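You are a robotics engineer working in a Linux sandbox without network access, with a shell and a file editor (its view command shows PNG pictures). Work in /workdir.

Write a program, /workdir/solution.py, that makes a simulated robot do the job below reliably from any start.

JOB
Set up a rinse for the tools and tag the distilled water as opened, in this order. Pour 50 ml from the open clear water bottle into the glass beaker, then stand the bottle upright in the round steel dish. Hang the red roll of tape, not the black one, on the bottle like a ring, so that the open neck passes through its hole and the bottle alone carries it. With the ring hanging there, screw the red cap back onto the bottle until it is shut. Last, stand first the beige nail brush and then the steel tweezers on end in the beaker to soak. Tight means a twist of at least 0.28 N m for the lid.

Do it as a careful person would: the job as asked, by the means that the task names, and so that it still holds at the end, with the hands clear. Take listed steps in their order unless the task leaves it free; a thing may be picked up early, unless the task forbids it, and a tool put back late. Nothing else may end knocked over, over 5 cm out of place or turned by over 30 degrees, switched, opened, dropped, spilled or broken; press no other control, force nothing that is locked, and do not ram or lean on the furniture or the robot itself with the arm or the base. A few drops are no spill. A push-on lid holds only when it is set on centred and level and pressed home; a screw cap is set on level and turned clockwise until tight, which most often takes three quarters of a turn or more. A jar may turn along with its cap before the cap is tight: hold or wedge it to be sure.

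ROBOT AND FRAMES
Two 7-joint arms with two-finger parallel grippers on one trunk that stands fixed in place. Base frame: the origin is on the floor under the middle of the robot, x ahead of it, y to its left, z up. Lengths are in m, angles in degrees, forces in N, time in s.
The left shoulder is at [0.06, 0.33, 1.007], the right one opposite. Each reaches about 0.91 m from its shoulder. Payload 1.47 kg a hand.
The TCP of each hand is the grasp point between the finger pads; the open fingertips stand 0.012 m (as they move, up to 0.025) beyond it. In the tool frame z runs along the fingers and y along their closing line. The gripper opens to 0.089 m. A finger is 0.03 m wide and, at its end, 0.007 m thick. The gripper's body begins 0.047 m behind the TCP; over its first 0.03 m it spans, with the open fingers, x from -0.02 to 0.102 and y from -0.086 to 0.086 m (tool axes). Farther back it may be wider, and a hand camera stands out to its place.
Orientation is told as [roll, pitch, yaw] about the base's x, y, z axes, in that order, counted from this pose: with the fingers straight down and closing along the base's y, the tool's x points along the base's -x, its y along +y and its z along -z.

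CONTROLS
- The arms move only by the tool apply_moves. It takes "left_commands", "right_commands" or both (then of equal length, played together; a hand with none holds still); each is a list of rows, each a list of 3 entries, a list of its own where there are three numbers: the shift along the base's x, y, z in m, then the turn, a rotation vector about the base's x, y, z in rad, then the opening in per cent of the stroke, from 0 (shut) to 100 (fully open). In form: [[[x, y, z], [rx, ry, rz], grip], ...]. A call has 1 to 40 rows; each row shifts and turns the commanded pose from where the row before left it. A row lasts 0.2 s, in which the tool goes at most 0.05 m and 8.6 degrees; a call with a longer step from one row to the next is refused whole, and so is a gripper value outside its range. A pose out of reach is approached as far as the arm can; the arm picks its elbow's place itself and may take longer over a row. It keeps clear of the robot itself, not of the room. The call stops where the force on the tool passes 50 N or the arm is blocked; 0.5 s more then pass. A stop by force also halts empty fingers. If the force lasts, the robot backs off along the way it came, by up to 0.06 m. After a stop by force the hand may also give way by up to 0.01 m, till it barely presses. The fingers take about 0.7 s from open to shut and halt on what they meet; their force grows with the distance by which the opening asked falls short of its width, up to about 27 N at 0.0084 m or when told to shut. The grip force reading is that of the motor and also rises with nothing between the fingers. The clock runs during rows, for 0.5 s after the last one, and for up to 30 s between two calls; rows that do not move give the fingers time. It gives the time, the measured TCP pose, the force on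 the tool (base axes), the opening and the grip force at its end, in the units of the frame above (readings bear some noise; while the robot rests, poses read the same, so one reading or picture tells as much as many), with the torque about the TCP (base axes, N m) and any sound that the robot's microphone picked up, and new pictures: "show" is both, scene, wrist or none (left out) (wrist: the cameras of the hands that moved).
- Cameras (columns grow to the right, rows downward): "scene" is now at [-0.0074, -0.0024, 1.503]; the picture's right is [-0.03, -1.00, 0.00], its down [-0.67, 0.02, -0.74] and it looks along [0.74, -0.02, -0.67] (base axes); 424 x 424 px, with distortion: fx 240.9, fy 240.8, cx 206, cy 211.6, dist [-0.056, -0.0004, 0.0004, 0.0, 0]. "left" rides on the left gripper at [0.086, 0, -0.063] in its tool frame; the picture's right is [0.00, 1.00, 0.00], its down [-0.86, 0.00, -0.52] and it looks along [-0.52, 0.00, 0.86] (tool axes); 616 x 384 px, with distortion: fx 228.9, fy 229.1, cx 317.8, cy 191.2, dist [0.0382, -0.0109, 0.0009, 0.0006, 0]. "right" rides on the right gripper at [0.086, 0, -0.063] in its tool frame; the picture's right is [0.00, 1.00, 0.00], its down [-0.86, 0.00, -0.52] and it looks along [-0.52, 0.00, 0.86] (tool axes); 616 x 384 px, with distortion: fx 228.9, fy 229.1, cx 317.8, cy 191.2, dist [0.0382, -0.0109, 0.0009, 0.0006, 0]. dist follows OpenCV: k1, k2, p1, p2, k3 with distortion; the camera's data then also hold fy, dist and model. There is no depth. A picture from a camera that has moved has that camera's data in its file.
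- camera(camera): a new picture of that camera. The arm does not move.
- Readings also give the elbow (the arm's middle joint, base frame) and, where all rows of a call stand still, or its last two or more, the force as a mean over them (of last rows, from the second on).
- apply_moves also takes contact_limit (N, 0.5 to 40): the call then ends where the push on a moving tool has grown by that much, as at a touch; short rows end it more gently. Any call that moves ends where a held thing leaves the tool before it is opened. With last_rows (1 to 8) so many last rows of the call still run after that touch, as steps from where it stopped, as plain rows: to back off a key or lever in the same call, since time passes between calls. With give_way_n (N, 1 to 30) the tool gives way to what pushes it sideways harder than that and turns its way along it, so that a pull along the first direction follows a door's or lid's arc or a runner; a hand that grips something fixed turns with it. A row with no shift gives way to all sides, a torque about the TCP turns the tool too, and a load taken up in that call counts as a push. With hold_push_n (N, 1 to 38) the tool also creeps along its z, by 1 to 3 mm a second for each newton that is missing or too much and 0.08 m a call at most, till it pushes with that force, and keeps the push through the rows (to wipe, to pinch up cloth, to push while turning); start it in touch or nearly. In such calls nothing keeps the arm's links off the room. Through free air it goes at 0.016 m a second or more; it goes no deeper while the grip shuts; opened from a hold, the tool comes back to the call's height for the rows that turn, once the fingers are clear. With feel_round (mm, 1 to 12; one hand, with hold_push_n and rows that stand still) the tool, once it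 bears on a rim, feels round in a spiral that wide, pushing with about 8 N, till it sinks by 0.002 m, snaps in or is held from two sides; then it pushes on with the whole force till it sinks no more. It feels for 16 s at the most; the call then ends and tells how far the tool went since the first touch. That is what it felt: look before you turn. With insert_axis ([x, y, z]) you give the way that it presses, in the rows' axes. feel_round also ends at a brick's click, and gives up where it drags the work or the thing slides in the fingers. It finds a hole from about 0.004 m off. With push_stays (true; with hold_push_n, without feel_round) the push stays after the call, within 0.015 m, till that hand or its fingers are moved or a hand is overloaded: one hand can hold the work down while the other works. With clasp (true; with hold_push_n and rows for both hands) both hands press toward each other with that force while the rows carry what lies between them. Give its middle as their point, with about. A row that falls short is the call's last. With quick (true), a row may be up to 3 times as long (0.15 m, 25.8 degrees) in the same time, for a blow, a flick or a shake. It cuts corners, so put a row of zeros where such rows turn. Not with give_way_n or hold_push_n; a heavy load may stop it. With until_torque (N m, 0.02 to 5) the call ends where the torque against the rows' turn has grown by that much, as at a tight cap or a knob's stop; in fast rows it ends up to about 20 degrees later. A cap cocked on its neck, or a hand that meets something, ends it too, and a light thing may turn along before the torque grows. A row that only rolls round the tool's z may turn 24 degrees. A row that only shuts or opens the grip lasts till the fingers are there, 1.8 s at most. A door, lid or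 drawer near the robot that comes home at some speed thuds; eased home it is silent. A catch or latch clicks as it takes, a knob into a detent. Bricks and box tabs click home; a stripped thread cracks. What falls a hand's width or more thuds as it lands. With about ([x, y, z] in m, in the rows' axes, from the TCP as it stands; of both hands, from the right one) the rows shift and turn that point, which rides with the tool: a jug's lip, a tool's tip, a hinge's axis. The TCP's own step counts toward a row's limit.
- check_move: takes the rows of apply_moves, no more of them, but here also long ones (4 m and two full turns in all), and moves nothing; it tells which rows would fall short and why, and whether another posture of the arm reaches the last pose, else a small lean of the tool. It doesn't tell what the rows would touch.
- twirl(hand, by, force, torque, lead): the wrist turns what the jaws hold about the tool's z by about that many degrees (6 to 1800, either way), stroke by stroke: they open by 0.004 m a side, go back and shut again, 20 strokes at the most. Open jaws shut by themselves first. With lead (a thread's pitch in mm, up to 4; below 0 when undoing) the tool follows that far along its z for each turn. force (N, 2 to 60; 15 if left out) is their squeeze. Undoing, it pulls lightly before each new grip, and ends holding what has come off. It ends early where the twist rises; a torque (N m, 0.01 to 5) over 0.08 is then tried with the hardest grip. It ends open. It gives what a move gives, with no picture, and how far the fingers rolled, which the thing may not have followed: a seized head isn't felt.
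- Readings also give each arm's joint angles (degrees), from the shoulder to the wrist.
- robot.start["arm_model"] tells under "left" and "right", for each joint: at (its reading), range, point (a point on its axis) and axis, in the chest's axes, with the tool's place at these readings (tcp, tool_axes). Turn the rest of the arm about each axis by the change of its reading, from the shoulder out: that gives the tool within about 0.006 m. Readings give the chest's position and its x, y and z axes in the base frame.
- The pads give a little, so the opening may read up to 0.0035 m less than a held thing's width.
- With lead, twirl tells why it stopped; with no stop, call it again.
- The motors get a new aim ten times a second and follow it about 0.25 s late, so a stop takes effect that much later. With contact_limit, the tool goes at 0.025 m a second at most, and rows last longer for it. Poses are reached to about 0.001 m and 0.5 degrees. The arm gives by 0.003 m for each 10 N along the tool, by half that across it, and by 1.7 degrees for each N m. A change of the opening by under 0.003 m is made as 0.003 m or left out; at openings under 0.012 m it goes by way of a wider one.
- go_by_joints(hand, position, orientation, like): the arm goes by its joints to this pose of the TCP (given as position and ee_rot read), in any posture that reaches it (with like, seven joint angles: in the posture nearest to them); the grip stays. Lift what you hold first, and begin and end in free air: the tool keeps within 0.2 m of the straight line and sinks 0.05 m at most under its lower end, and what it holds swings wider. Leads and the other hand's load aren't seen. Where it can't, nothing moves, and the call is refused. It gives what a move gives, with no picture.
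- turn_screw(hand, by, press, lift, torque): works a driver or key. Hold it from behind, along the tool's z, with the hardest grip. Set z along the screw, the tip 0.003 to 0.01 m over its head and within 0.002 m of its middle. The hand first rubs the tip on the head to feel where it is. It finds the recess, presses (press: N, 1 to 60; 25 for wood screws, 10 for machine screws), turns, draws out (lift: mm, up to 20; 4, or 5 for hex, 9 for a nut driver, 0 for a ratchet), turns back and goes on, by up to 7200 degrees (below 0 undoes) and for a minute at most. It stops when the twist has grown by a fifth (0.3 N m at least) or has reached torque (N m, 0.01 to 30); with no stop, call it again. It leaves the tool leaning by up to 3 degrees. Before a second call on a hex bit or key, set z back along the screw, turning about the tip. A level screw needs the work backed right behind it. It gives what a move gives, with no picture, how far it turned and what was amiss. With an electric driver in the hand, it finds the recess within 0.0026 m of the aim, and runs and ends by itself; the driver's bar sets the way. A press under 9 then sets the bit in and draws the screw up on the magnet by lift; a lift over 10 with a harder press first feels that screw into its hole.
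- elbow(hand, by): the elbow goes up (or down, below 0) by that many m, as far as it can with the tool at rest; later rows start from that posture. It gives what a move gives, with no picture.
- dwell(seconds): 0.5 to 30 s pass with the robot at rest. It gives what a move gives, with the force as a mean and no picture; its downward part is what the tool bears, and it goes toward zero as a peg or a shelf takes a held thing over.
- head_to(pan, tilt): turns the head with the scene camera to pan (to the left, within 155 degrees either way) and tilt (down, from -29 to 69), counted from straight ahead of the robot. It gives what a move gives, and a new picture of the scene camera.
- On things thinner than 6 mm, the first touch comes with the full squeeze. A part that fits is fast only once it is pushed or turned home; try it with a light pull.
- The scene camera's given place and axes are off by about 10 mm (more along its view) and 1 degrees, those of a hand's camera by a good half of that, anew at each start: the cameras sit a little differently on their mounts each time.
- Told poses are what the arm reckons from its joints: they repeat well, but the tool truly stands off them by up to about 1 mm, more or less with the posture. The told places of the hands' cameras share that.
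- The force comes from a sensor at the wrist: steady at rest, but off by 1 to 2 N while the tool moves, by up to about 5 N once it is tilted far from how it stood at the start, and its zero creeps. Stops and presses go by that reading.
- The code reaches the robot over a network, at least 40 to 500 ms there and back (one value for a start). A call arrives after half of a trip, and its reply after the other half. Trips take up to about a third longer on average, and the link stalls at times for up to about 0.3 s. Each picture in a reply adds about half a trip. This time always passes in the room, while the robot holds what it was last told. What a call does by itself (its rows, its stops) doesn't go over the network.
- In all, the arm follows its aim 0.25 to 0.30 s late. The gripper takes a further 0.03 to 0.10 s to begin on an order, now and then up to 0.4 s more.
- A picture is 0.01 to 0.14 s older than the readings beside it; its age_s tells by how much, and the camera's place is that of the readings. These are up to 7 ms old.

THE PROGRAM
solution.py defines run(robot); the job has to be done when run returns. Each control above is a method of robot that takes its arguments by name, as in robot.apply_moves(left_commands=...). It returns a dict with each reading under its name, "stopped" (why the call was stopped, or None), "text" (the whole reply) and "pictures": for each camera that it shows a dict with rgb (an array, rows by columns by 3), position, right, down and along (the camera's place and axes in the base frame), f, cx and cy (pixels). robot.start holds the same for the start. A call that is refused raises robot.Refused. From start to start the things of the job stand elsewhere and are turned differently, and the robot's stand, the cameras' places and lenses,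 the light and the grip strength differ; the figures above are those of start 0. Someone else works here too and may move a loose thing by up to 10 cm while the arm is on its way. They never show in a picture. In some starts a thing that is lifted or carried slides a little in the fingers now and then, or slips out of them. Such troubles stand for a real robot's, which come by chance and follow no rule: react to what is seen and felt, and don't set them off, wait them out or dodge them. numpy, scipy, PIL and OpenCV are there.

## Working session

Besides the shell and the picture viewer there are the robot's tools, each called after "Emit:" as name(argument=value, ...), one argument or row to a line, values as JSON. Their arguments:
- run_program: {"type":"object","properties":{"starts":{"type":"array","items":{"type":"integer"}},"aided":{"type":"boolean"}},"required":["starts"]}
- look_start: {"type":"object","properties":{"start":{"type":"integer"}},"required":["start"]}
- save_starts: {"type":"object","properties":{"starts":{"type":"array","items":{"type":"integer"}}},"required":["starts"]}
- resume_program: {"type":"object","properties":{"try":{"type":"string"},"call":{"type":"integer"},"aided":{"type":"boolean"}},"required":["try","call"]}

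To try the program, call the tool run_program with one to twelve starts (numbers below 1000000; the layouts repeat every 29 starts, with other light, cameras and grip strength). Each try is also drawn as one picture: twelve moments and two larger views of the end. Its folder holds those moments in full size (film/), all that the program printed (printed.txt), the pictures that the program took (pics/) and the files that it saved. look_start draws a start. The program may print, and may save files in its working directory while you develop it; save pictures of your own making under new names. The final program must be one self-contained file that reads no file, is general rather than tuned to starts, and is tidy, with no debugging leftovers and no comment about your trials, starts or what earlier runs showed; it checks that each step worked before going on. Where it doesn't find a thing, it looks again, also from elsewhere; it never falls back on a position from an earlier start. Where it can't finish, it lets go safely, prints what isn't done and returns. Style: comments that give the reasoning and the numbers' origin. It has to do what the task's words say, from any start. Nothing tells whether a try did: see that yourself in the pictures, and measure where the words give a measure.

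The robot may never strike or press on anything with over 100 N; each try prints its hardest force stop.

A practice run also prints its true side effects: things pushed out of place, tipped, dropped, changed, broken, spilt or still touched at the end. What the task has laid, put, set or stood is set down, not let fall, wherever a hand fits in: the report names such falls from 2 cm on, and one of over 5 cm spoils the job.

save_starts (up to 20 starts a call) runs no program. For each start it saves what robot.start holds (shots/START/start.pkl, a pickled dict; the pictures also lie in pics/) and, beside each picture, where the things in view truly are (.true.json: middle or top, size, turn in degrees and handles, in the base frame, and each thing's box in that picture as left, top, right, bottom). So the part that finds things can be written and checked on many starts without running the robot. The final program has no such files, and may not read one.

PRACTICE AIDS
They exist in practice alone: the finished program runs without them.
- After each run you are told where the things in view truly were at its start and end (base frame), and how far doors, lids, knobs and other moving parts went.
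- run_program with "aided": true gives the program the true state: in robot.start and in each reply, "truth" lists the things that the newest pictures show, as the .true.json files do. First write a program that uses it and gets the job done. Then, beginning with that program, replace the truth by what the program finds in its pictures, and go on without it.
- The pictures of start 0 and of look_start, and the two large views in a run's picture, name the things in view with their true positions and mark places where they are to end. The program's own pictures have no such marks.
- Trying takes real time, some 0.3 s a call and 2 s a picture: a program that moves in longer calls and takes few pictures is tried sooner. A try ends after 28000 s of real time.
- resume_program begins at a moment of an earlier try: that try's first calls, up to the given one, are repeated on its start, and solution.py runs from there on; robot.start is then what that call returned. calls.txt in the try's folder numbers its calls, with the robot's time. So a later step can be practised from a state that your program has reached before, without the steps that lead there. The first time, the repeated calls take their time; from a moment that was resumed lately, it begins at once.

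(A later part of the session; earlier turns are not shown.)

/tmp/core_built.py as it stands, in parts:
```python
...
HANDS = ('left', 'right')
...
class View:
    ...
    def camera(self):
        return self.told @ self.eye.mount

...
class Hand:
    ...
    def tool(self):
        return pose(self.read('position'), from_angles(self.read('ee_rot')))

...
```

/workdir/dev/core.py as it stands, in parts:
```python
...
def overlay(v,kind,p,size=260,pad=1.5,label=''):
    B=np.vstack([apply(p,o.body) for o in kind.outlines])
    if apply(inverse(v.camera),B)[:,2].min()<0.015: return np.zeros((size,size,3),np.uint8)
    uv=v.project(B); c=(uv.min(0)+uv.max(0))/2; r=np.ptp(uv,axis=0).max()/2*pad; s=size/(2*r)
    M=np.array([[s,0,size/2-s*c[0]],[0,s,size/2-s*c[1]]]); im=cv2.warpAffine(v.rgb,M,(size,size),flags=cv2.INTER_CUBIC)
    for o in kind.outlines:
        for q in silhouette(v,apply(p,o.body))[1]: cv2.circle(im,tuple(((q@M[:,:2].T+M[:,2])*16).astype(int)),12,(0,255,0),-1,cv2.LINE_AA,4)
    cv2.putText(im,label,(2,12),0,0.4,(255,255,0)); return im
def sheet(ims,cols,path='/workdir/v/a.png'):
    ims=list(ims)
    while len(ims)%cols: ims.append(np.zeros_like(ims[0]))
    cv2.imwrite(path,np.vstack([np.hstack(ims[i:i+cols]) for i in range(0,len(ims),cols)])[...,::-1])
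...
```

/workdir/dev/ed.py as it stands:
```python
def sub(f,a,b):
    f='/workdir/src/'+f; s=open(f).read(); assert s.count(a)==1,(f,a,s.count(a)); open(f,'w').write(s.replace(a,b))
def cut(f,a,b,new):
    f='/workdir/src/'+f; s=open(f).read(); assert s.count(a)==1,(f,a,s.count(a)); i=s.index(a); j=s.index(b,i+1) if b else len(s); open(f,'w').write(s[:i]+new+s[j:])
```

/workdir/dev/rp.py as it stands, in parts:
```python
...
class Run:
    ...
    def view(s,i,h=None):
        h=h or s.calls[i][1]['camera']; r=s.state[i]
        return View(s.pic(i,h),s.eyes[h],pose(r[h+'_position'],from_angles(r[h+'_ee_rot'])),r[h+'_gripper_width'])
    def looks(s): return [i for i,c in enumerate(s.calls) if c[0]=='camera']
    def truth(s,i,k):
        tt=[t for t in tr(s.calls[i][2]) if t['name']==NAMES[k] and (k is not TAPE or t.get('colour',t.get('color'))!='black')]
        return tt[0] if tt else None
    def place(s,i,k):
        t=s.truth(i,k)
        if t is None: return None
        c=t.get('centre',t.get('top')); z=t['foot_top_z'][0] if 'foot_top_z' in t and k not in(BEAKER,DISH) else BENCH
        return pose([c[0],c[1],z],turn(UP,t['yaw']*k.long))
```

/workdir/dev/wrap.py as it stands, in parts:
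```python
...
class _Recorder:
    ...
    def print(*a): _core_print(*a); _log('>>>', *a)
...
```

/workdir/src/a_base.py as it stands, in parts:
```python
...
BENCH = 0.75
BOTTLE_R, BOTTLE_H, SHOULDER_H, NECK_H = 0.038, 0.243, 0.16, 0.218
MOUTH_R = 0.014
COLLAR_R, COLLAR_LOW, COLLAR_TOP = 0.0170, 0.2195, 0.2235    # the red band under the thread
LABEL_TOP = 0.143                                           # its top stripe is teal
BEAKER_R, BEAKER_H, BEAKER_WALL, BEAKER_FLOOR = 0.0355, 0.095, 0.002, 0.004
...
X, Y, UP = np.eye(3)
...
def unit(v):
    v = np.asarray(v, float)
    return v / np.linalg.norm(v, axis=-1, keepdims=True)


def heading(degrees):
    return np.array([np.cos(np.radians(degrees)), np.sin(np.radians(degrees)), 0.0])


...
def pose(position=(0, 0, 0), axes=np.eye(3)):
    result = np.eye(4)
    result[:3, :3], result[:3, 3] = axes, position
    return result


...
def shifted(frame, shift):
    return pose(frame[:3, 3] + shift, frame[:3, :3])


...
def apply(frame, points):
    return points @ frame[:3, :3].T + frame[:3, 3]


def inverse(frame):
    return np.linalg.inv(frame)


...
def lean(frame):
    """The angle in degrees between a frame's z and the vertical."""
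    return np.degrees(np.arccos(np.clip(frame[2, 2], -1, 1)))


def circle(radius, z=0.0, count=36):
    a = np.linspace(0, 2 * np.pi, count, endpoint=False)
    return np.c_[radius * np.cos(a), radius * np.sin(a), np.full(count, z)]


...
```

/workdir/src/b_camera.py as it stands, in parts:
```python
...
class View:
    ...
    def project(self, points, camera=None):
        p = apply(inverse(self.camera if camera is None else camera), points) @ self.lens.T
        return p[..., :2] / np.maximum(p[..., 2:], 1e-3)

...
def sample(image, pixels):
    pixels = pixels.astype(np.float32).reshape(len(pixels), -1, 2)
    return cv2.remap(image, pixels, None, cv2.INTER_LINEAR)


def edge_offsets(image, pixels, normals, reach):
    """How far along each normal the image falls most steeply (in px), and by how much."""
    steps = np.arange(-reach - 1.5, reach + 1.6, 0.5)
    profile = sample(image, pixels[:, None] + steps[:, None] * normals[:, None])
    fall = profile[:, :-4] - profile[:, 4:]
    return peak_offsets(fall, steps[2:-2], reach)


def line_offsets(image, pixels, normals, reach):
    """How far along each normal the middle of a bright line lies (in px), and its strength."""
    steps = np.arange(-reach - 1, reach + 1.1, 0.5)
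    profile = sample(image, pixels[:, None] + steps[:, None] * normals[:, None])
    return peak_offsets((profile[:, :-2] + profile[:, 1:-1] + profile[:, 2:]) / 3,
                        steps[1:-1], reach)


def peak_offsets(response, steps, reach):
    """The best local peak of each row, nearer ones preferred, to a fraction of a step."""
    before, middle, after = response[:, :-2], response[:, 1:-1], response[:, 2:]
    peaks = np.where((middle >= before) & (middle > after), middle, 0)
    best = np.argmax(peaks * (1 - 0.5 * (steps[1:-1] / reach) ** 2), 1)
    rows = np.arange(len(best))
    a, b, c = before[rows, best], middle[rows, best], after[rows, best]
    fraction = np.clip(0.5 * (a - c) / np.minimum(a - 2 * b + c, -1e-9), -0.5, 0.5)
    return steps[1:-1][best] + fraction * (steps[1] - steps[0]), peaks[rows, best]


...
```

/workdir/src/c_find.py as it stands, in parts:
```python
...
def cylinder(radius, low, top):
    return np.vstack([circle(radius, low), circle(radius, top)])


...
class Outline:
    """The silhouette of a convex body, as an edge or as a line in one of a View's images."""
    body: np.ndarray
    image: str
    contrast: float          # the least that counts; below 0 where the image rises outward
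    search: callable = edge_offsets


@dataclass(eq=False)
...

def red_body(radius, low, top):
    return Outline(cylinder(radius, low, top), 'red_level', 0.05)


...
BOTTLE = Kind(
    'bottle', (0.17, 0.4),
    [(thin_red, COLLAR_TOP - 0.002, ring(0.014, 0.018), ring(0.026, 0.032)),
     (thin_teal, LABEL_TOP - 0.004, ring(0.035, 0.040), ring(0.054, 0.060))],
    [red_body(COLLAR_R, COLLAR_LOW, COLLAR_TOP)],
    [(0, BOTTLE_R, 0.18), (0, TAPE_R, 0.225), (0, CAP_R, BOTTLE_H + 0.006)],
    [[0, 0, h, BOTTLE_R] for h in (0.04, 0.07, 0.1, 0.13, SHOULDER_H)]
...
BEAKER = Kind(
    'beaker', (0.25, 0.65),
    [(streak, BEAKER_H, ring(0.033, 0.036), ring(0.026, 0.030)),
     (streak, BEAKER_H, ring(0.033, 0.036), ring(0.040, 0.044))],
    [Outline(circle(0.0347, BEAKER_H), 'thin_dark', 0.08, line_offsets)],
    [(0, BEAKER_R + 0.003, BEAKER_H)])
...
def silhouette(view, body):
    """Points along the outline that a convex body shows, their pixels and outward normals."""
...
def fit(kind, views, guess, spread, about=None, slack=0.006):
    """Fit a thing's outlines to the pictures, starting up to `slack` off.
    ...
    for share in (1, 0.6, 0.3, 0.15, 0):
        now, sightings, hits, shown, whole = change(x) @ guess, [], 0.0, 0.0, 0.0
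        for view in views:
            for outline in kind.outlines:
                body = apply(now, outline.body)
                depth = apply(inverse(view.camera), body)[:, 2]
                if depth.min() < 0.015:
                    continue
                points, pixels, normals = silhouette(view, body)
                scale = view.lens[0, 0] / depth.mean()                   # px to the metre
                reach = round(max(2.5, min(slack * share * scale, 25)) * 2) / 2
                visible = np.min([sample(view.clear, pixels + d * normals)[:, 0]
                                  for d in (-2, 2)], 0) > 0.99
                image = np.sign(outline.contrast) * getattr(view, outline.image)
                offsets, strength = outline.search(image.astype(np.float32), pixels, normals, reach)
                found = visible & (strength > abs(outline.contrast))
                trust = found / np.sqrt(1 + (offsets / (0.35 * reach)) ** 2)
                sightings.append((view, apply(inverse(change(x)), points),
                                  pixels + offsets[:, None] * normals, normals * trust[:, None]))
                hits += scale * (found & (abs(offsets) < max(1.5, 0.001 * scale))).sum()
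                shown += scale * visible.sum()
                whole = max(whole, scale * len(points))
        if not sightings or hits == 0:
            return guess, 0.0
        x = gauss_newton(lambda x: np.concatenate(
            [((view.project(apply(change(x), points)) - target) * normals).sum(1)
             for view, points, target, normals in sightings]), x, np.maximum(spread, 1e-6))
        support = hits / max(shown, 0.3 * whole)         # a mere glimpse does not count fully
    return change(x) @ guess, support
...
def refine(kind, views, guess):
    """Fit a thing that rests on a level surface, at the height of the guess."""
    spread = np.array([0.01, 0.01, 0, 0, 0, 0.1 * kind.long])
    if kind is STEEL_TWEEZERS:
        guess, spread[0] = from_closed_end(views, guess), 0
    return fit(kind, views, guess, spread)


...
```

View /workdir/v/a.png

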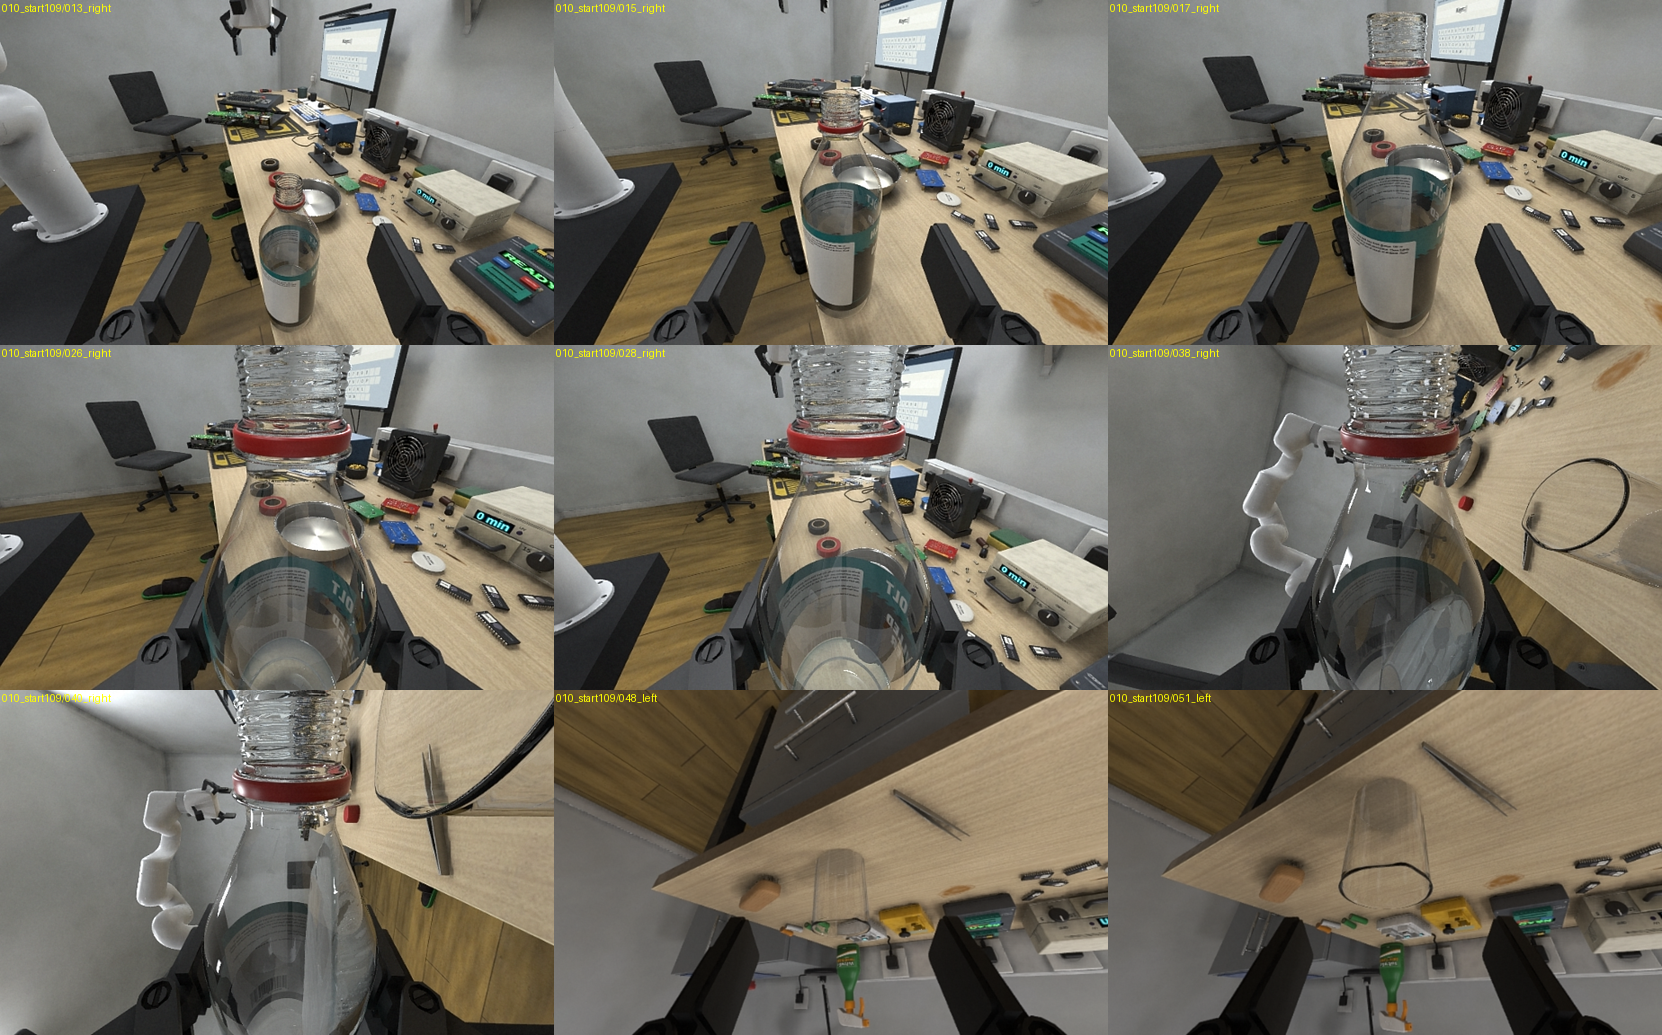

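```bash
cd /workdir/dev; export OMP_NUM_THREADS=1 OPENBLAS_NUM_THREADS=1
python3 - <<'E'
from ed import *
sub('b_camera.py','''def edge_offsets(image, pixels, normals, reach):''','''def edge_offsets(image, pixels, normals, reach, scale=None):''')
cut('b_camera.py','def line_offsets(','def peak_offsets(','''def line_offsets(image, pixels, normals, reach, scale):
    """How far along each normal a dark line of 2 mm lies (in px), and by what share it is darker."""
    steps = np.arange(-reach - 0.5, reach + 0.6, 0.5)
    half = 0.001 * scale[:, None]

    def profile(aside):
        return sample(image, pixels[:, None] + (steps + aside)[..., None] * normals[:, None])

    middle = (profile(-0.6 * half) + profile(0 * half) + profile(0.6 * half)) / 3
    beside = np.array([profile(side * (1.3 * half + 2.5)) for side in (1, -1)])
    return peak_offsets((beside.min(0) + beside.mean(0) - 2 * middle) / (beside.sum(0) + 0.1),
                        steps, reach)


''')
sub('c_find.py','''    search: callable = edge_offsets
''','''    search: callable = edge_offsets
    hidden_by: np.ndarray = None    # another convex body; the part that it overlaps is left out
''')
sub('c_find.py','''def red_body(radius, low, top):
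    return Outline(cylinder(radius, low, top), 'red_level', 0.05)
''','''def red_body(radius, low, top, **more):
    return Outline(cylinder(radius, low, top), 'red_level', 0.05, **more)
''')
sub('c_find.py','''    [red_body(COLLAR_R, COLLAR_LOW, COLLAR_TOP)],
''','''    [red_body(COLLAR_R, COLLAR_LOW, COLLAR_TOP, hidden_by=cylinder(0.0155, COLLAR_TOP + 0.002, BOTTLE_H)),
     Outline(circle(LABEL_R, LABEL_TOP, 60), 'redness', -0.08, hidden_by=cylinder(LABEL_R, 0, LABEL_TOP - 0.005))],
''')
sub('a_base.py','LABEL_TOP = 0.143                                           # its top stripe is teal','LABEL_R, LABEL_TOP = 0.038, 0.143                           # its top stripe is teal')
sub('c_find.py',"Outline(circle(0.0347, BEAKER_H), 'thin_dark', 0.08, line_offsets)","Outline(circle(0.0347, BEAKER_H), 'grey', 0.06, line_offsets)")
cut('c_find.py','                points, pixels, normals = silhouette(view, body)\n','                found = visible','''                points, pixels, normals = silhouette(view, body)
                scale = view.lens[0, 0] / depth.mean()                   # px to the metre
                reach = round(max(2.5, min(slack * share * scale, 25)) * 2) / 2
                visible = np.min([sample(view.clear, pixels + d * normals)[:, 0]
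                                  for d in (-2, 2)], 0) > 0.99
                if outline.hidden_by is not None:
                    hull = cv2.convexHull(view.project(apply(now, outline.hidden_by)).astype(np.float32))
                    visible &= [cv2.pointPolygonTest(hull, tuple(p), False) < 0 for p in pixels]
                image = np.sign(outline.contrast) * getattr(view, outline.image)
                offsets, strength = outline.search(
                    image.astype(np.float32), pixels, normals, reach,
                    view.lens[0, 0] / apply(inverse(view.camera), points)[:, 2])
''')
E
cat > t16.py <<'E'
from rp import *
ims=[]
for d in sys.argv[1:]:
    r=Run(d); held=False
    for i in r.looks():
        h=r.calls[i][1]['camera']; t=r.truth(i,BOTTLE)
        if t is None or t['tilt']>2 or h!='right': continue
        v=r.view(i); p=pose(np.array(t['centre'])-[0,0,0.1215]); w=v.width
        if w>0.08: q,s=refine(BOTTLE,[v],shifted(p,[.002,-.002,0]))
        else: q,s=fit(BOTTLE,[v],shifted(p,[.001,-.001,0]),np.array([0.005, 0.001, 0.005, 0.01, 0.08, 0.01]),v.tool@pose(.012*UP))
        e=(apply(q,.1215*UP)-t['centre'])@v.tool[:3,:3]*1000
        print(d,i,f'w{w:.3f} s{s:.2f} lean {lean(q):.1f}/{t["tilt"]} err(tool)',e)
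        ims.append(overlay(v,BOTTLE,q,size=380,pad=1.2,label=f'{d} {i}'))
sheet(ims[:12],4)
E
python3 t16.py 010_start109 010_start116 010_start113 010_start101
```

```text
010_start109 9 w0.089 s0.72 lean 0.0/0 err(tool) [0.01 2.05 0.93]
010_start109 11 w0.089 s0.40 lean 0.0/0 err(tool) [0.   1.19 0.52]
010_start109 13 w0.089 s0.47 lean 0.0/0 err(tool) [-0.    1.33 -1.44]
010_start109 20 w0.071 s0.88 lean 2.3/1 err(tool) [-1.18  1.55 -0.28]
010_start109 22 w0.071 s0.88 lean 2.4/1 err(tool) [-1.22  1.13 -0.12]
010_start116 9 w0.089 s0.42 lean 0.0/0 err(tool) [-0.    0.73 -1.67]
010_start116 11 w0.089 s0.57 lean 0.0/0 err(tool) [ 0.    0.73 -4.69]
010_start116 13 w0.089 s0.53 lean 0.0/0 err(tool) [-0.    0.4  -7.25]
010_start116 17 w0.089 s0.39 lean 0.0/0 err(tool) [ 0.    1.22 -2.38]
010_start116 21 w0.089 s0.50 lean 0.0/0 err(tool) [-0.    1.6  -2.21]
010_start116 23 w0.089 s0.57 lean 0.0/0 err(tool) [ 0.01  0.98 -4.02]
010_start116 25 w0.089 s0.26 lean 0.0/0 err(tool) [-0.    0.27 -7.34]
010_start116 36 w0.089 s0.42 lean 0.0/0 err(tool) [-0.    1.38 -2.01]
010_start116 38 w0.089 s0.51 lean 0.0/0 err(tool) [ 0.01  0.99 -3.17]
010_start116 40 w0.089 s0.54 lean 0.0/0 err(tool) [-0.    0.56 -7.05]
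010_start113 9 w0.089 s0.45 lean 0.0/0 err(tool) [0.   0.3  0.34]
010_start113 11 w0.089 s0.51 lean 0.0/0 err(tool) [ 0.   -0.21 -0.18]
010_start113 13 w0.089 s0.82 lean 0.0/0 err(tool) [ 0.    0.67 -3.73]
010_start113 20 w0.070 s0.94 lean 2.0/0 err(tool) [-1.37  0.48 -1.  ]
010_start113 22 w0.070 s0.84 lean 0.2/0 err(tool) [-0.46  0.45  3.82]
010_start101 9 w0.089 s0.54 lean 0.0/0 err(tool) [-0.02 -2.26  0.6 ]
010_start101 11 w0.089 s0.52 lean 0.0/0 err(tool) [ 0.   -1.97 -1.  ]
010_start101 13 w0.089 s0.56 lean 0.0/0 err(tool) [-0.   -1.2  -4.45]
010_start101 20 w0.071 s0.77 lean 1.7/2 err(tool) [-0.52 -1.29 -1.39]
010_start101 22 w0.071 s0.85 lean 1.7/1 err(tool) [-1.37 -1.17 -1.99]
```

View /workdir/v/a.png

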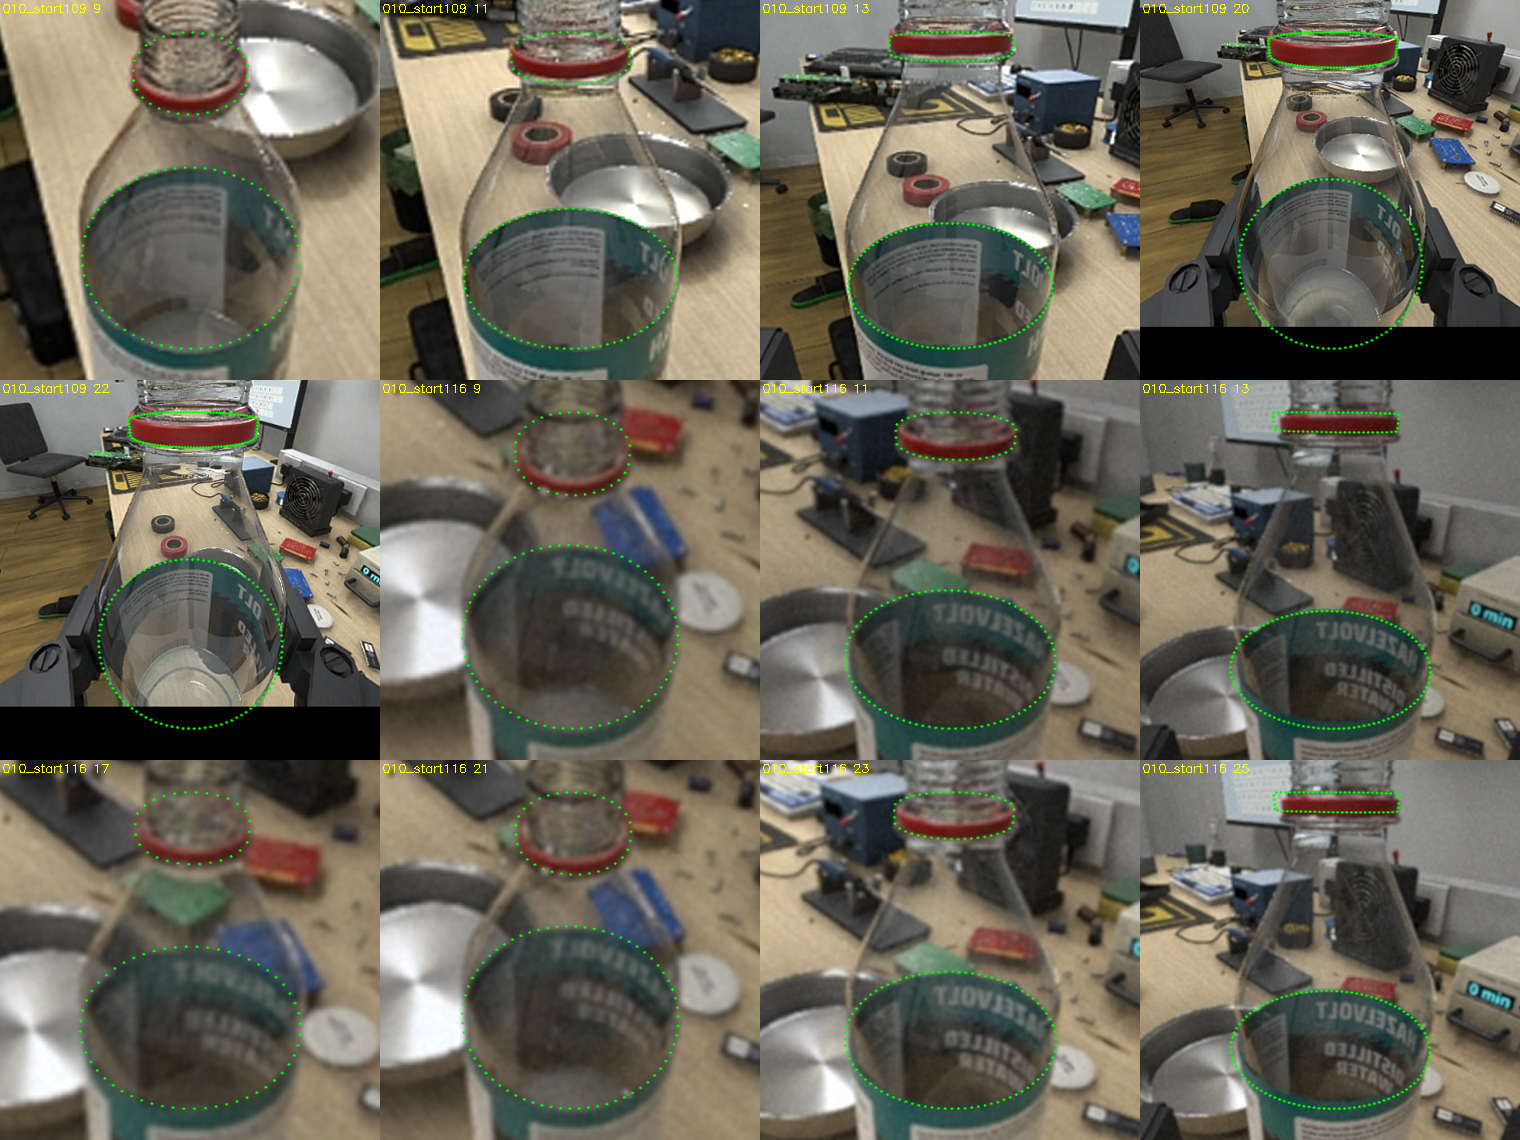

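```bash
cd /workdir/dev; export OMP_NUM_THREADS=1 OPENBLAS_NUM_THREADS=1
cat > t17.py <<'E'
from rp import *
from scipy.optimize import least_squares
data=[]
for d in ['010_start109','010_start116','010_start113','010_start101']:
    r=Run(d)
    for i,h in [(i,h) for i in range(1,5) for h in HANDS]+[(i,r.calls[i][1]['camera']) for i in r.looks()]:
        t=r.truth(i,BOTTLE)
        if t is None or t['tilt']>0: continue
        v=r.view(i,h); p=pose(np.array(t['centre'])-[0,0,0.1215]); p[2,3]=t['foot_top_z'][0]
        if np.linalg.norm(v.camera[:3,3]-apply(p,.2*UP))<0.3: data.append((d,v,p))
print(len(data))
runs=sorted({d for d,_,_ in data})
def outl(x):
    return [Outline(cylinder(x[0],x[1],x[2]),'red_level',0.05,hidden_by=cylinder(0.0155, COLLAR_TOP + 0.002, BOTTLE_H)),
            Outline(circle(x[3],x[4],60),'redness',-0.08,hidden_by=cylinder(x[3],0,x[4]-0.005)),
            Outline(circle(x[3],x[4],60),'redness',0.08)]
x=np.r_[COLLAR_R,COLLAR_LOW,COLLAR_TOP,LABEL_R,LABEL_TOP,np.zeros(2*len(runs))]
for it in range(4):
    S=[]
    for d,v,p in data:
        k=runs.index(d); p2=shifted(p,[*x[5+2*k:7+2*k],0])
        for j,o in enumerate(outl(x)):
            body=apply(p2,o.body)
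            if apply(inverse(v.camera),body)[:,2].min()<0.015: continue
            pts,px,n=silhouette(v,body); vis=np.min([sample(v.clear,px+e*n)[:,0] for e in(-2,2)],0)>.99
            hb=o.hidden_by if j<2 else outl(x)[1].hidden_by
            hull=cv2.convexHull(v.project(apply(p2,hb)).astype(np.float32)); out=np.array([cv2.pointPolygonTest(hull,tuple(q),False)<0 for q in px])
            vis&=out if j<2 else ~out
            off,st=edge_offsets((np.sign(o.contrast)*getattr(v,o.image)).astype(np.float32),px,n,4)
            g=vis&(st>abs(o.contrast)); loc=apply(inverse(p2),pts)[g]
            if g.any(): S.append((j,k,v,p,loc,(px+off[:,None]*n)[g],n[g],g.sum()/max(vis.sum(),1)))
    x0=x.copy()
    def res(x):
        R=[]
        for j,k,v,p,loc,tg,n,_ in S:
            l=loc.copy()
            if j==0: l[:,:2]*=x[0]/x0[0]; l[:,2]=np.interp(l[:,2],x0[1:3],x[1:3])
            else: l[:,:2]*=x[3]/x0[3]; l[:,2]=x[4]
            R.append(((v.project(apply(shifted(p,[*x[5+2*k:7+2*k],0]),l))-tg)*n).sum(1))
        return np.r_[np.concatenate(R),x[5:]/0.001]
    x=least_squares(res,x,loss='cauchy',x_scale=1e-3).x; print(x*1000,np.median(abs(res(x))),[np.mean([s[-1] for s in S if s[0]==j]).round(2) for j in range(3)])
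E
python3 t17.py
```

```text
31
[ 16.71 219.15 222.66  37.81 140.75   1.15  -1.27   1.53   0.03   0.26  -0.64  -0.36  -2.24] 0.7338983707161046 [np.float64(0.91), np.float64(0.37), np.float64(0.5)]
[ 16.65 219.08 222.54  37.86 140.38   1.38  -1.66   1.67   0.25   0.57  -0.46  -0.3   -2.8 ] 0.6869957181341254 [np.float64(0.95), np.float64(0.4), np.float64(0.65)]
[ 16.65 219.08 222.54  37.87 140.37   1.42  -1.64   1.65   0.28   0.57  -0.44  -0.27  -2.81] 0.6767413498537915 [np.float64(0.95), np.float64(0.39), np.float64(0.66)]
[ 16.67 219.08 222.54  37.87 140.36   1.43  -1.64   1.66   0.28   0.58  -0.43  -0.27  -2.79] 0.6768769915670144 [np.float64(0.95), np.float64(0.39), np.float64(0.66)]
```

```bash
cd /workdir/dev; export OMP_NUM_THREADS=1 OPENBLAS_NUM_THREADS=1
sed -i "s/'redness',-0.08/IM,-TH/; s/'redness',0.08/IM,TH/; s/^data=\[\]/data=[]; IM,TH=sys.argv[1],float(sys.argv[2])/" t17.py
python3 t17.py red_level 0.02 | tail -1;  python3 t17.py redness 0.03 | tail -1; python3 t17.py warm_level 0.02 | tail -1
python3 - <<'E'
from rp import *
ims=[]
for d,i in [('010_start109',13),('010_start116',13),('010_start101',13)]:
    v=Run(d).view(i)
    for im,s in [(v.red_level,600),(v.redness,300)]:
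        ims.append(cv2.resize(np.repeat(np.clip(128+im*s,0,255).astype(np.uint8)[...,None],3,2)[:300,200:440],None,fx=2,fy=2,interpolation=cv2.INTER_CUBIC))
sheet(ims,3)
E
```

```text
[ 16.7  219.07 222.53  37.96 140.56   1.48  -1.41   1.84   0.31   0.74  -0.44  -0.23  -2.79] 0.801988193232665 [np.float64(0.95), np.float64(0.78), np.float64(0.95)]
[ 16.76 219.04 222.52  37.88 140.16  -0.99   1.23   1.8    0.43   0.83  -0.28  -0.03  -2.62] 0.6896200275069451 [np.float64(0.96), np.float64(0.73), np.float64(0.87)]
[ 16.66 219.07 222.53  37.69 140.48   1.29  -1.37   1.84   0.21   0.71  -0.5   -0.33  -2.94] 0.852653065504991 [np.float64(0.95), np.float64(0.86), np.float64(0.96)]
```

View /workdir/v/a.png

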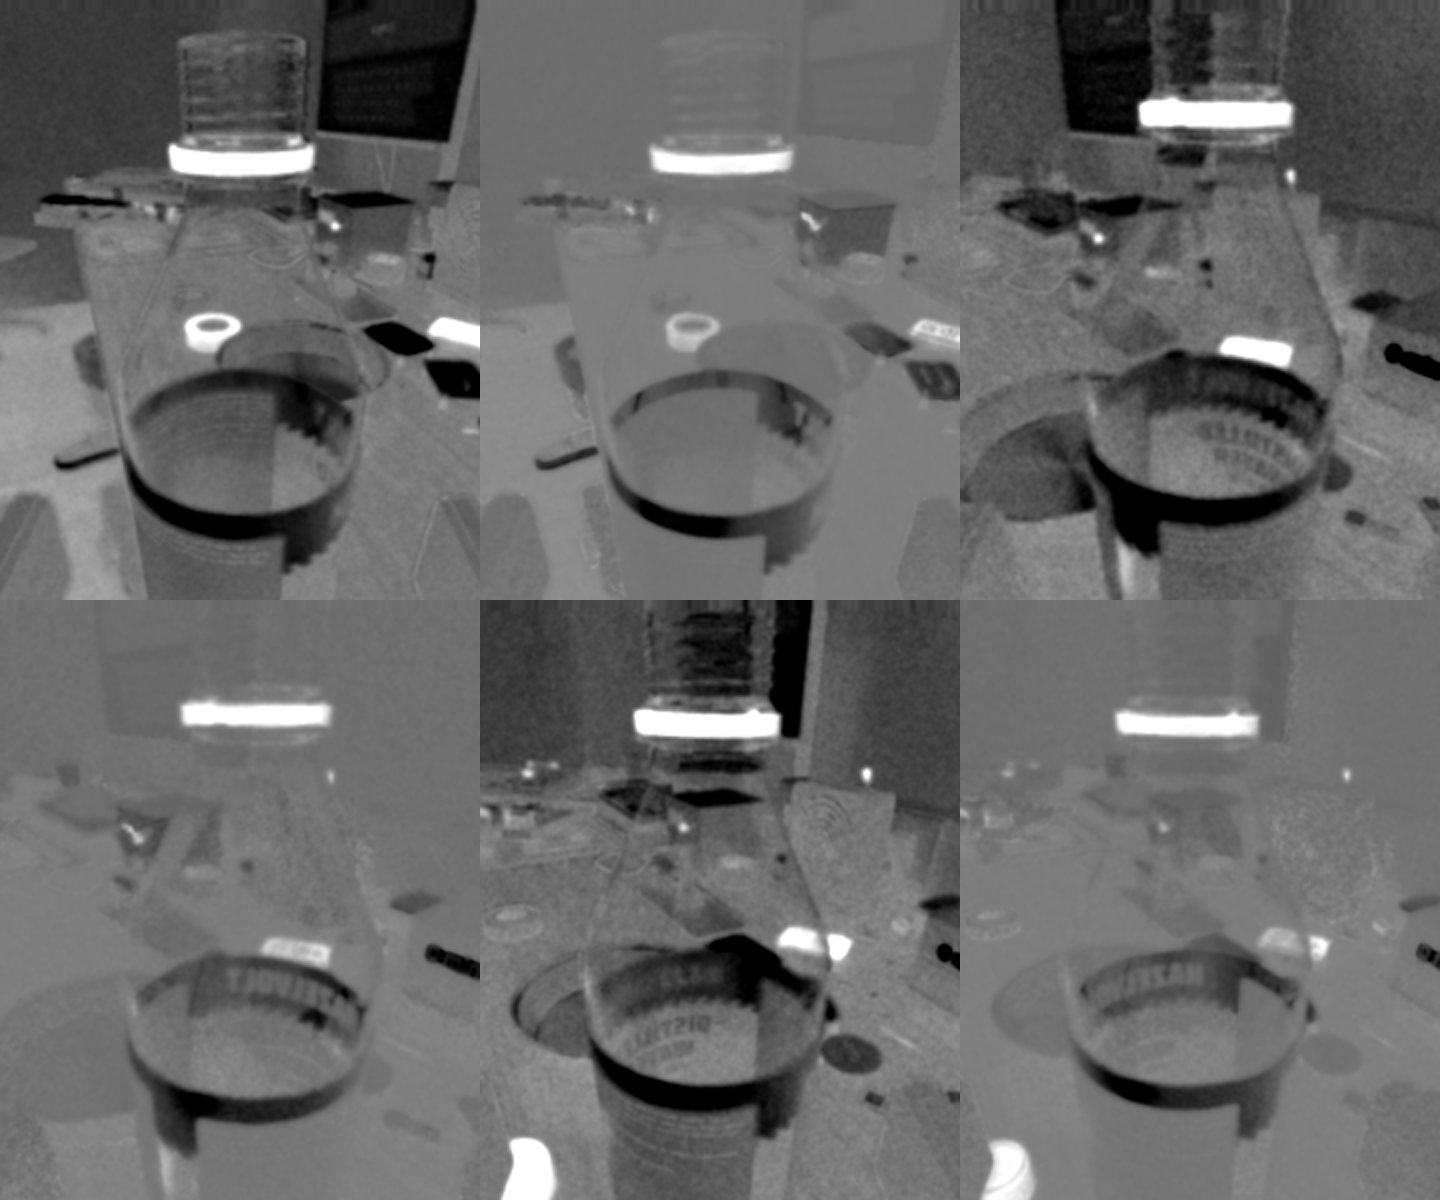

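```bash
cd /workdir/dev; export OMP_NUM_THREADS=1 OPENBLAS_NUM_THREADS=1
python3 - <<'E'
from ed import *
sub('a_base.py','0.0170, 0.2195, 0.2235 ','0.0167, 0.2191, 0.2225 ')
sub('a_base.py','0.038, 0.143  ','0.038, 0.1405 ')
sub('c_find.py','''     Outline(circle(LABEL_R, LABEL_TOP, 60), 'redness', -0.08, hidden_by=cylinder(LABEL_R, 0, LABEL_TOP - 0.005))],
''','''     # The label's top edge has its teal inside on the far half, and outside on the near half.
     *(Outline(circle(LABEL_R, LABEL_TOP, 60), 'red_level', side * 0.02,
               hidden_by=cylinder(LABEL_R, LABEL_TOP + side * 0.005, LABEL_TOP + side * 0.03))
       for side in (-1, 1))],
''')
sub('c_find.py','LABEL_TOP - 0.004, ring','LABEL_TOP - 0.002, ring')
sub('c_find.py','(thin_red, COLLAR_TOP - 0.002,','(thin_red, COLLAR_TOP - 0.001,')
E
python3 t16.py 010_start109 010_start116 010_start113 010_start101
cat > t18.py <<'E'
from rp import *
rng=np.random.default_rng(0); ims=[]
for d in sys.argv[1:]:
    r=Run(d); last=None
    for i in range(len(r.calls)):
        if isinstance(r.calls[i][2],dict) and r.calls[i][2].get('pictures'):
            t=r.truth(i,BEAKER); last=pose([*t['top'][:2],BENCH]) if t else last
        if i not in r.looks() or last is None: continue
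        v=r.view(i); p=last
        px=v.project(apply(p,circle(.035,.095))); 
        if apply(inverse(v.camera),apply(p,.095*UP))[2]<0.02 or sample(v.clear,px).mean()<.15: continue
        q,s=refine(BEAKER,[v],shifted(p,[.002,-.002,0]))
        null=[refine(BEAKER,[v],shifted(p,heading(a)*rng.uniform(.02,.1)))[1] for a in range(0,360,15)]
        c=v.camera[:3,3]-apply(p,.095*UP)
        print(d,i,f'dist {np.linalg.norm(c):.2f} el {np.degrees(np.arcsin(unit(c)[2])):.0f} s{s:.2f}',(q-p)[:2,3]*1000,'null',np.sort(null)[-3:])
        ims.append(overlay(v,BEAKER,q,size=300,pad=1.2,label=f'{d} {i}'))
sheet(ims[:20],5)
E
python3 t18.py 010_start109 010_start113 010_start101
```

```text
010_start109 9 w0.089 s0.85 lean 0.0/0 err(tool) [0.01 2.11 1.88]
010_start109 11 w0.089 s0.80 lean 0.0/0 err(tool) [0.   1.28 2.1 ]
010_start109 13 w0.089 s0.61 lean 0.0/0 err(tool) [0.   1.33 1.59]
010_start109 20 w0.071 s0.96 lean 0.9/1 err(tool) [-0.46  1.72  1.76]
010_start109 22 w0.071 s0.95 lean 0.6/1 err(tool) [-0.3   1.69  2.17]
010_start116 9 w0.089 s0.72 lean 0.0/0 err(tool) [ 0.    1.06 -1.07]
010_start116 11 w0.089 s0.80 lean 0.0/0 err(tool) [ 0.01  1.54 -2.41]
010_start116 13 w0.089 s0.84 lean 0.0/0 err(tool) [-0.    1.75 -2.05]
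010_start116 17 w0.089 s0.76 lean 0.0/0 err(tool) [-0.    1.76 -1.19]
010_start116 21 w0.089 s0.79 lean 0.0/0 err(tool) [ 0.    1.99 -1.44]
010_start116 23 w0.089 s0.75 lean 0.0/0 err(tool) [ 0.01  1.65 -1.94]
010_start116 25 w0.089 s0.85 lean 0.0/0 err(tool) [-0.    1.61 -1.94]
010_start116 36 w0.089 s0.74 lean 0.0/0 err(tool) [-0.    1.74 -1.39]
010_start116 38 w0.089 s0.78 lean 0.0/0 err(tool) [ 0.01  1.71 -1.6 ]
010_start116 40 w0.089 s0.84 lean 0.0/0 err(tool) [-0.    1.81 -1.8 ]
010_start113 9 w0.089 s0.83 lean 0.0/0 err(tool) [0.   0.61 0.43]
010_start113 11 w0.089 s0.87 lean 0.0/0 err(tool) [0.   0.34 0.39]
010_start113 13 w0.089 s0.86 lean 0.0/0 err(tool) [0.   0.45 0.68]
010_start113 20 w0.070 s0.87 lean 0.5/0 err(tool) [-0.3   1.32  0.5 ]
010_start113 22 w0.070 s0.89 lean 0.5/0 err(tool) [0.43 1.26 1.54]
010_start101 9 w0.089 s0.73 lean 0.0/0 err(tool) [-0.01 -2.04  1.19]
010_start101 11 w0.089 s0.83 lean 0.0/0 err(tool) [ 0.   -1.97  0.53]
010_start101 13 w0.089 s0.74 lean 0.0/0 err(tool) [ 0.   -1.74  0.88]
010_start101 20 w0.071 s0.78 lean 1.4/2 err(tool) [ 0.41 -1.02  1.5 ]
010_start101 22 w0.071 s0.76 lean 1.1/1 err(tool) [-0.37 -0.22  0.74]
010_start109 30 dist 0.20 el 42 s0.69 [1.6  0.78] null [0.15 0.17 0.22]
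010_start109 32 dist 0.08 el 28 s0.53 [0.94 0.93] null [0.28 0.3  0.3 ]
010_start109 38 dist 0.26 el 16 s0.40 [ 1.66 -2.02] null [0.45 0.54 0.56]
010_start109 41 dist 0.16 el 27 s0.53 [ 0.99 -1.37] null [0.2  0.27 0.44]
010_start109 44 dist 0.13 el 60 s1.00 [ 0.76 -0.24] null [0.27 0.74 1.  ]
010_start109 50 dist 0.20 el 42 s0.73 [1.56 0.47] null [0.17 0.22 0.25]
010_start109 52 dist 0.08 el 28 s0.00 [ 2. -2.] null [0.2  0.3  0.39]
010_start109 58 dist 0.20 el 80 s0.88 [-0.16  1.69] null [0.17 0.19 0.25]
010_start109 64 dist 0.19 el 43 s0.73 [1.44 0.64] null [0.19 0.2  0.25]
010_start109 66 dist 0.08 el 29 s0.43 [1.6  0.03] null [0.27 0.32 0.42]
010_start109 72 dist 0.20 el 81 s0.77 [-0.21  1.82] null [0.13 0.15 0.25]
010_start109 78 dist 0.19 el 43 s0.72 [1.26 0.45] null [0.15 0.15 0.23]
010_start109 80 dist 0.08 el 29 s0.47 [1.31 0.6 ] null [0.23 0.29 0.32]
010_start113 9 dist 0.41 el 40 s0.50 [ 0.25 -1.45] null [0.2  0.37 0.38]
010_start113 30 dist 0.20 el 44 s0.83 [1.09 0.36] null [0.24 0.26 0.27]
010_start113 32 dist 0.07 el 31 s0.00 [ 2. -2.] null [0.25 0.37 0.53]
010_start113 38 dist 0.34 el 21 s0.63 [ 4.59 -3.29] null [0.34 0.35 0.41]
010_start113 41 dist 0.43 el 16 s0.44 [ 4.43 -5.17] null [0.44 0.44 0.62]
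010_start113 44 dist 0.43 el 10 s0.27 [-6.74 10.32] null [0.63 0.64 0.76]
010_start113 56 dist 0.34 el 21 s0.54 [ 2.18 -6.26] null [0.35 0.36 0.42]
010_start113 59 dist 0.44 el 16 s0.30 [ 3.78 -6.34] null [0.43 0.46 0.6 ]
010_start113 74 dist 0.34 el 21 s0.57 [ 3.27 -6.36] null [0.36 0.39 0.48]
010_start113 77 dist 0.43 el 16 s0.30 [ 3.05 -4.63] null [0.47 0.48 0.52]
010_start101 9 dist 0.29 el 64 s1.00 [-2.07  1.56] null [0.17 0.18 0.19]
010_start101 11 dist 0.20 el 57 s0.00 [ 2. -2.] null [0.33 0.34 0.35]
010_start101 30 dist 0.21 el 38 s0.35 [0.84 1.53] null [0.28 0.28 0.29]
010_start101 36 dist 0.20 el 79 s0.96 [0.24 0.6 ] null [0.16 0.18 0.2 ]
010_start101 42 dist 0.21 el 38 s0.38 [0.02 1.79] null [0.2  0.2  0.31]
010_start101 48 dist 0.21 el 80 s0.97 [0.57 0.49] null [0.13 0.19 0.26]
010_start101 54 dist 0.21 el 38 s0.34 [0.14 2.07] null [0.27 0.31 0.33]
010_start101 60 dist 0.21 el 80 s0.98 [0.31 0.45] null [0.13 0.14 0.23]
010_start101 66 dist 0.21 el 38 s0.37 [0.14 2.02] null [0.28 0.3  0.35]
```

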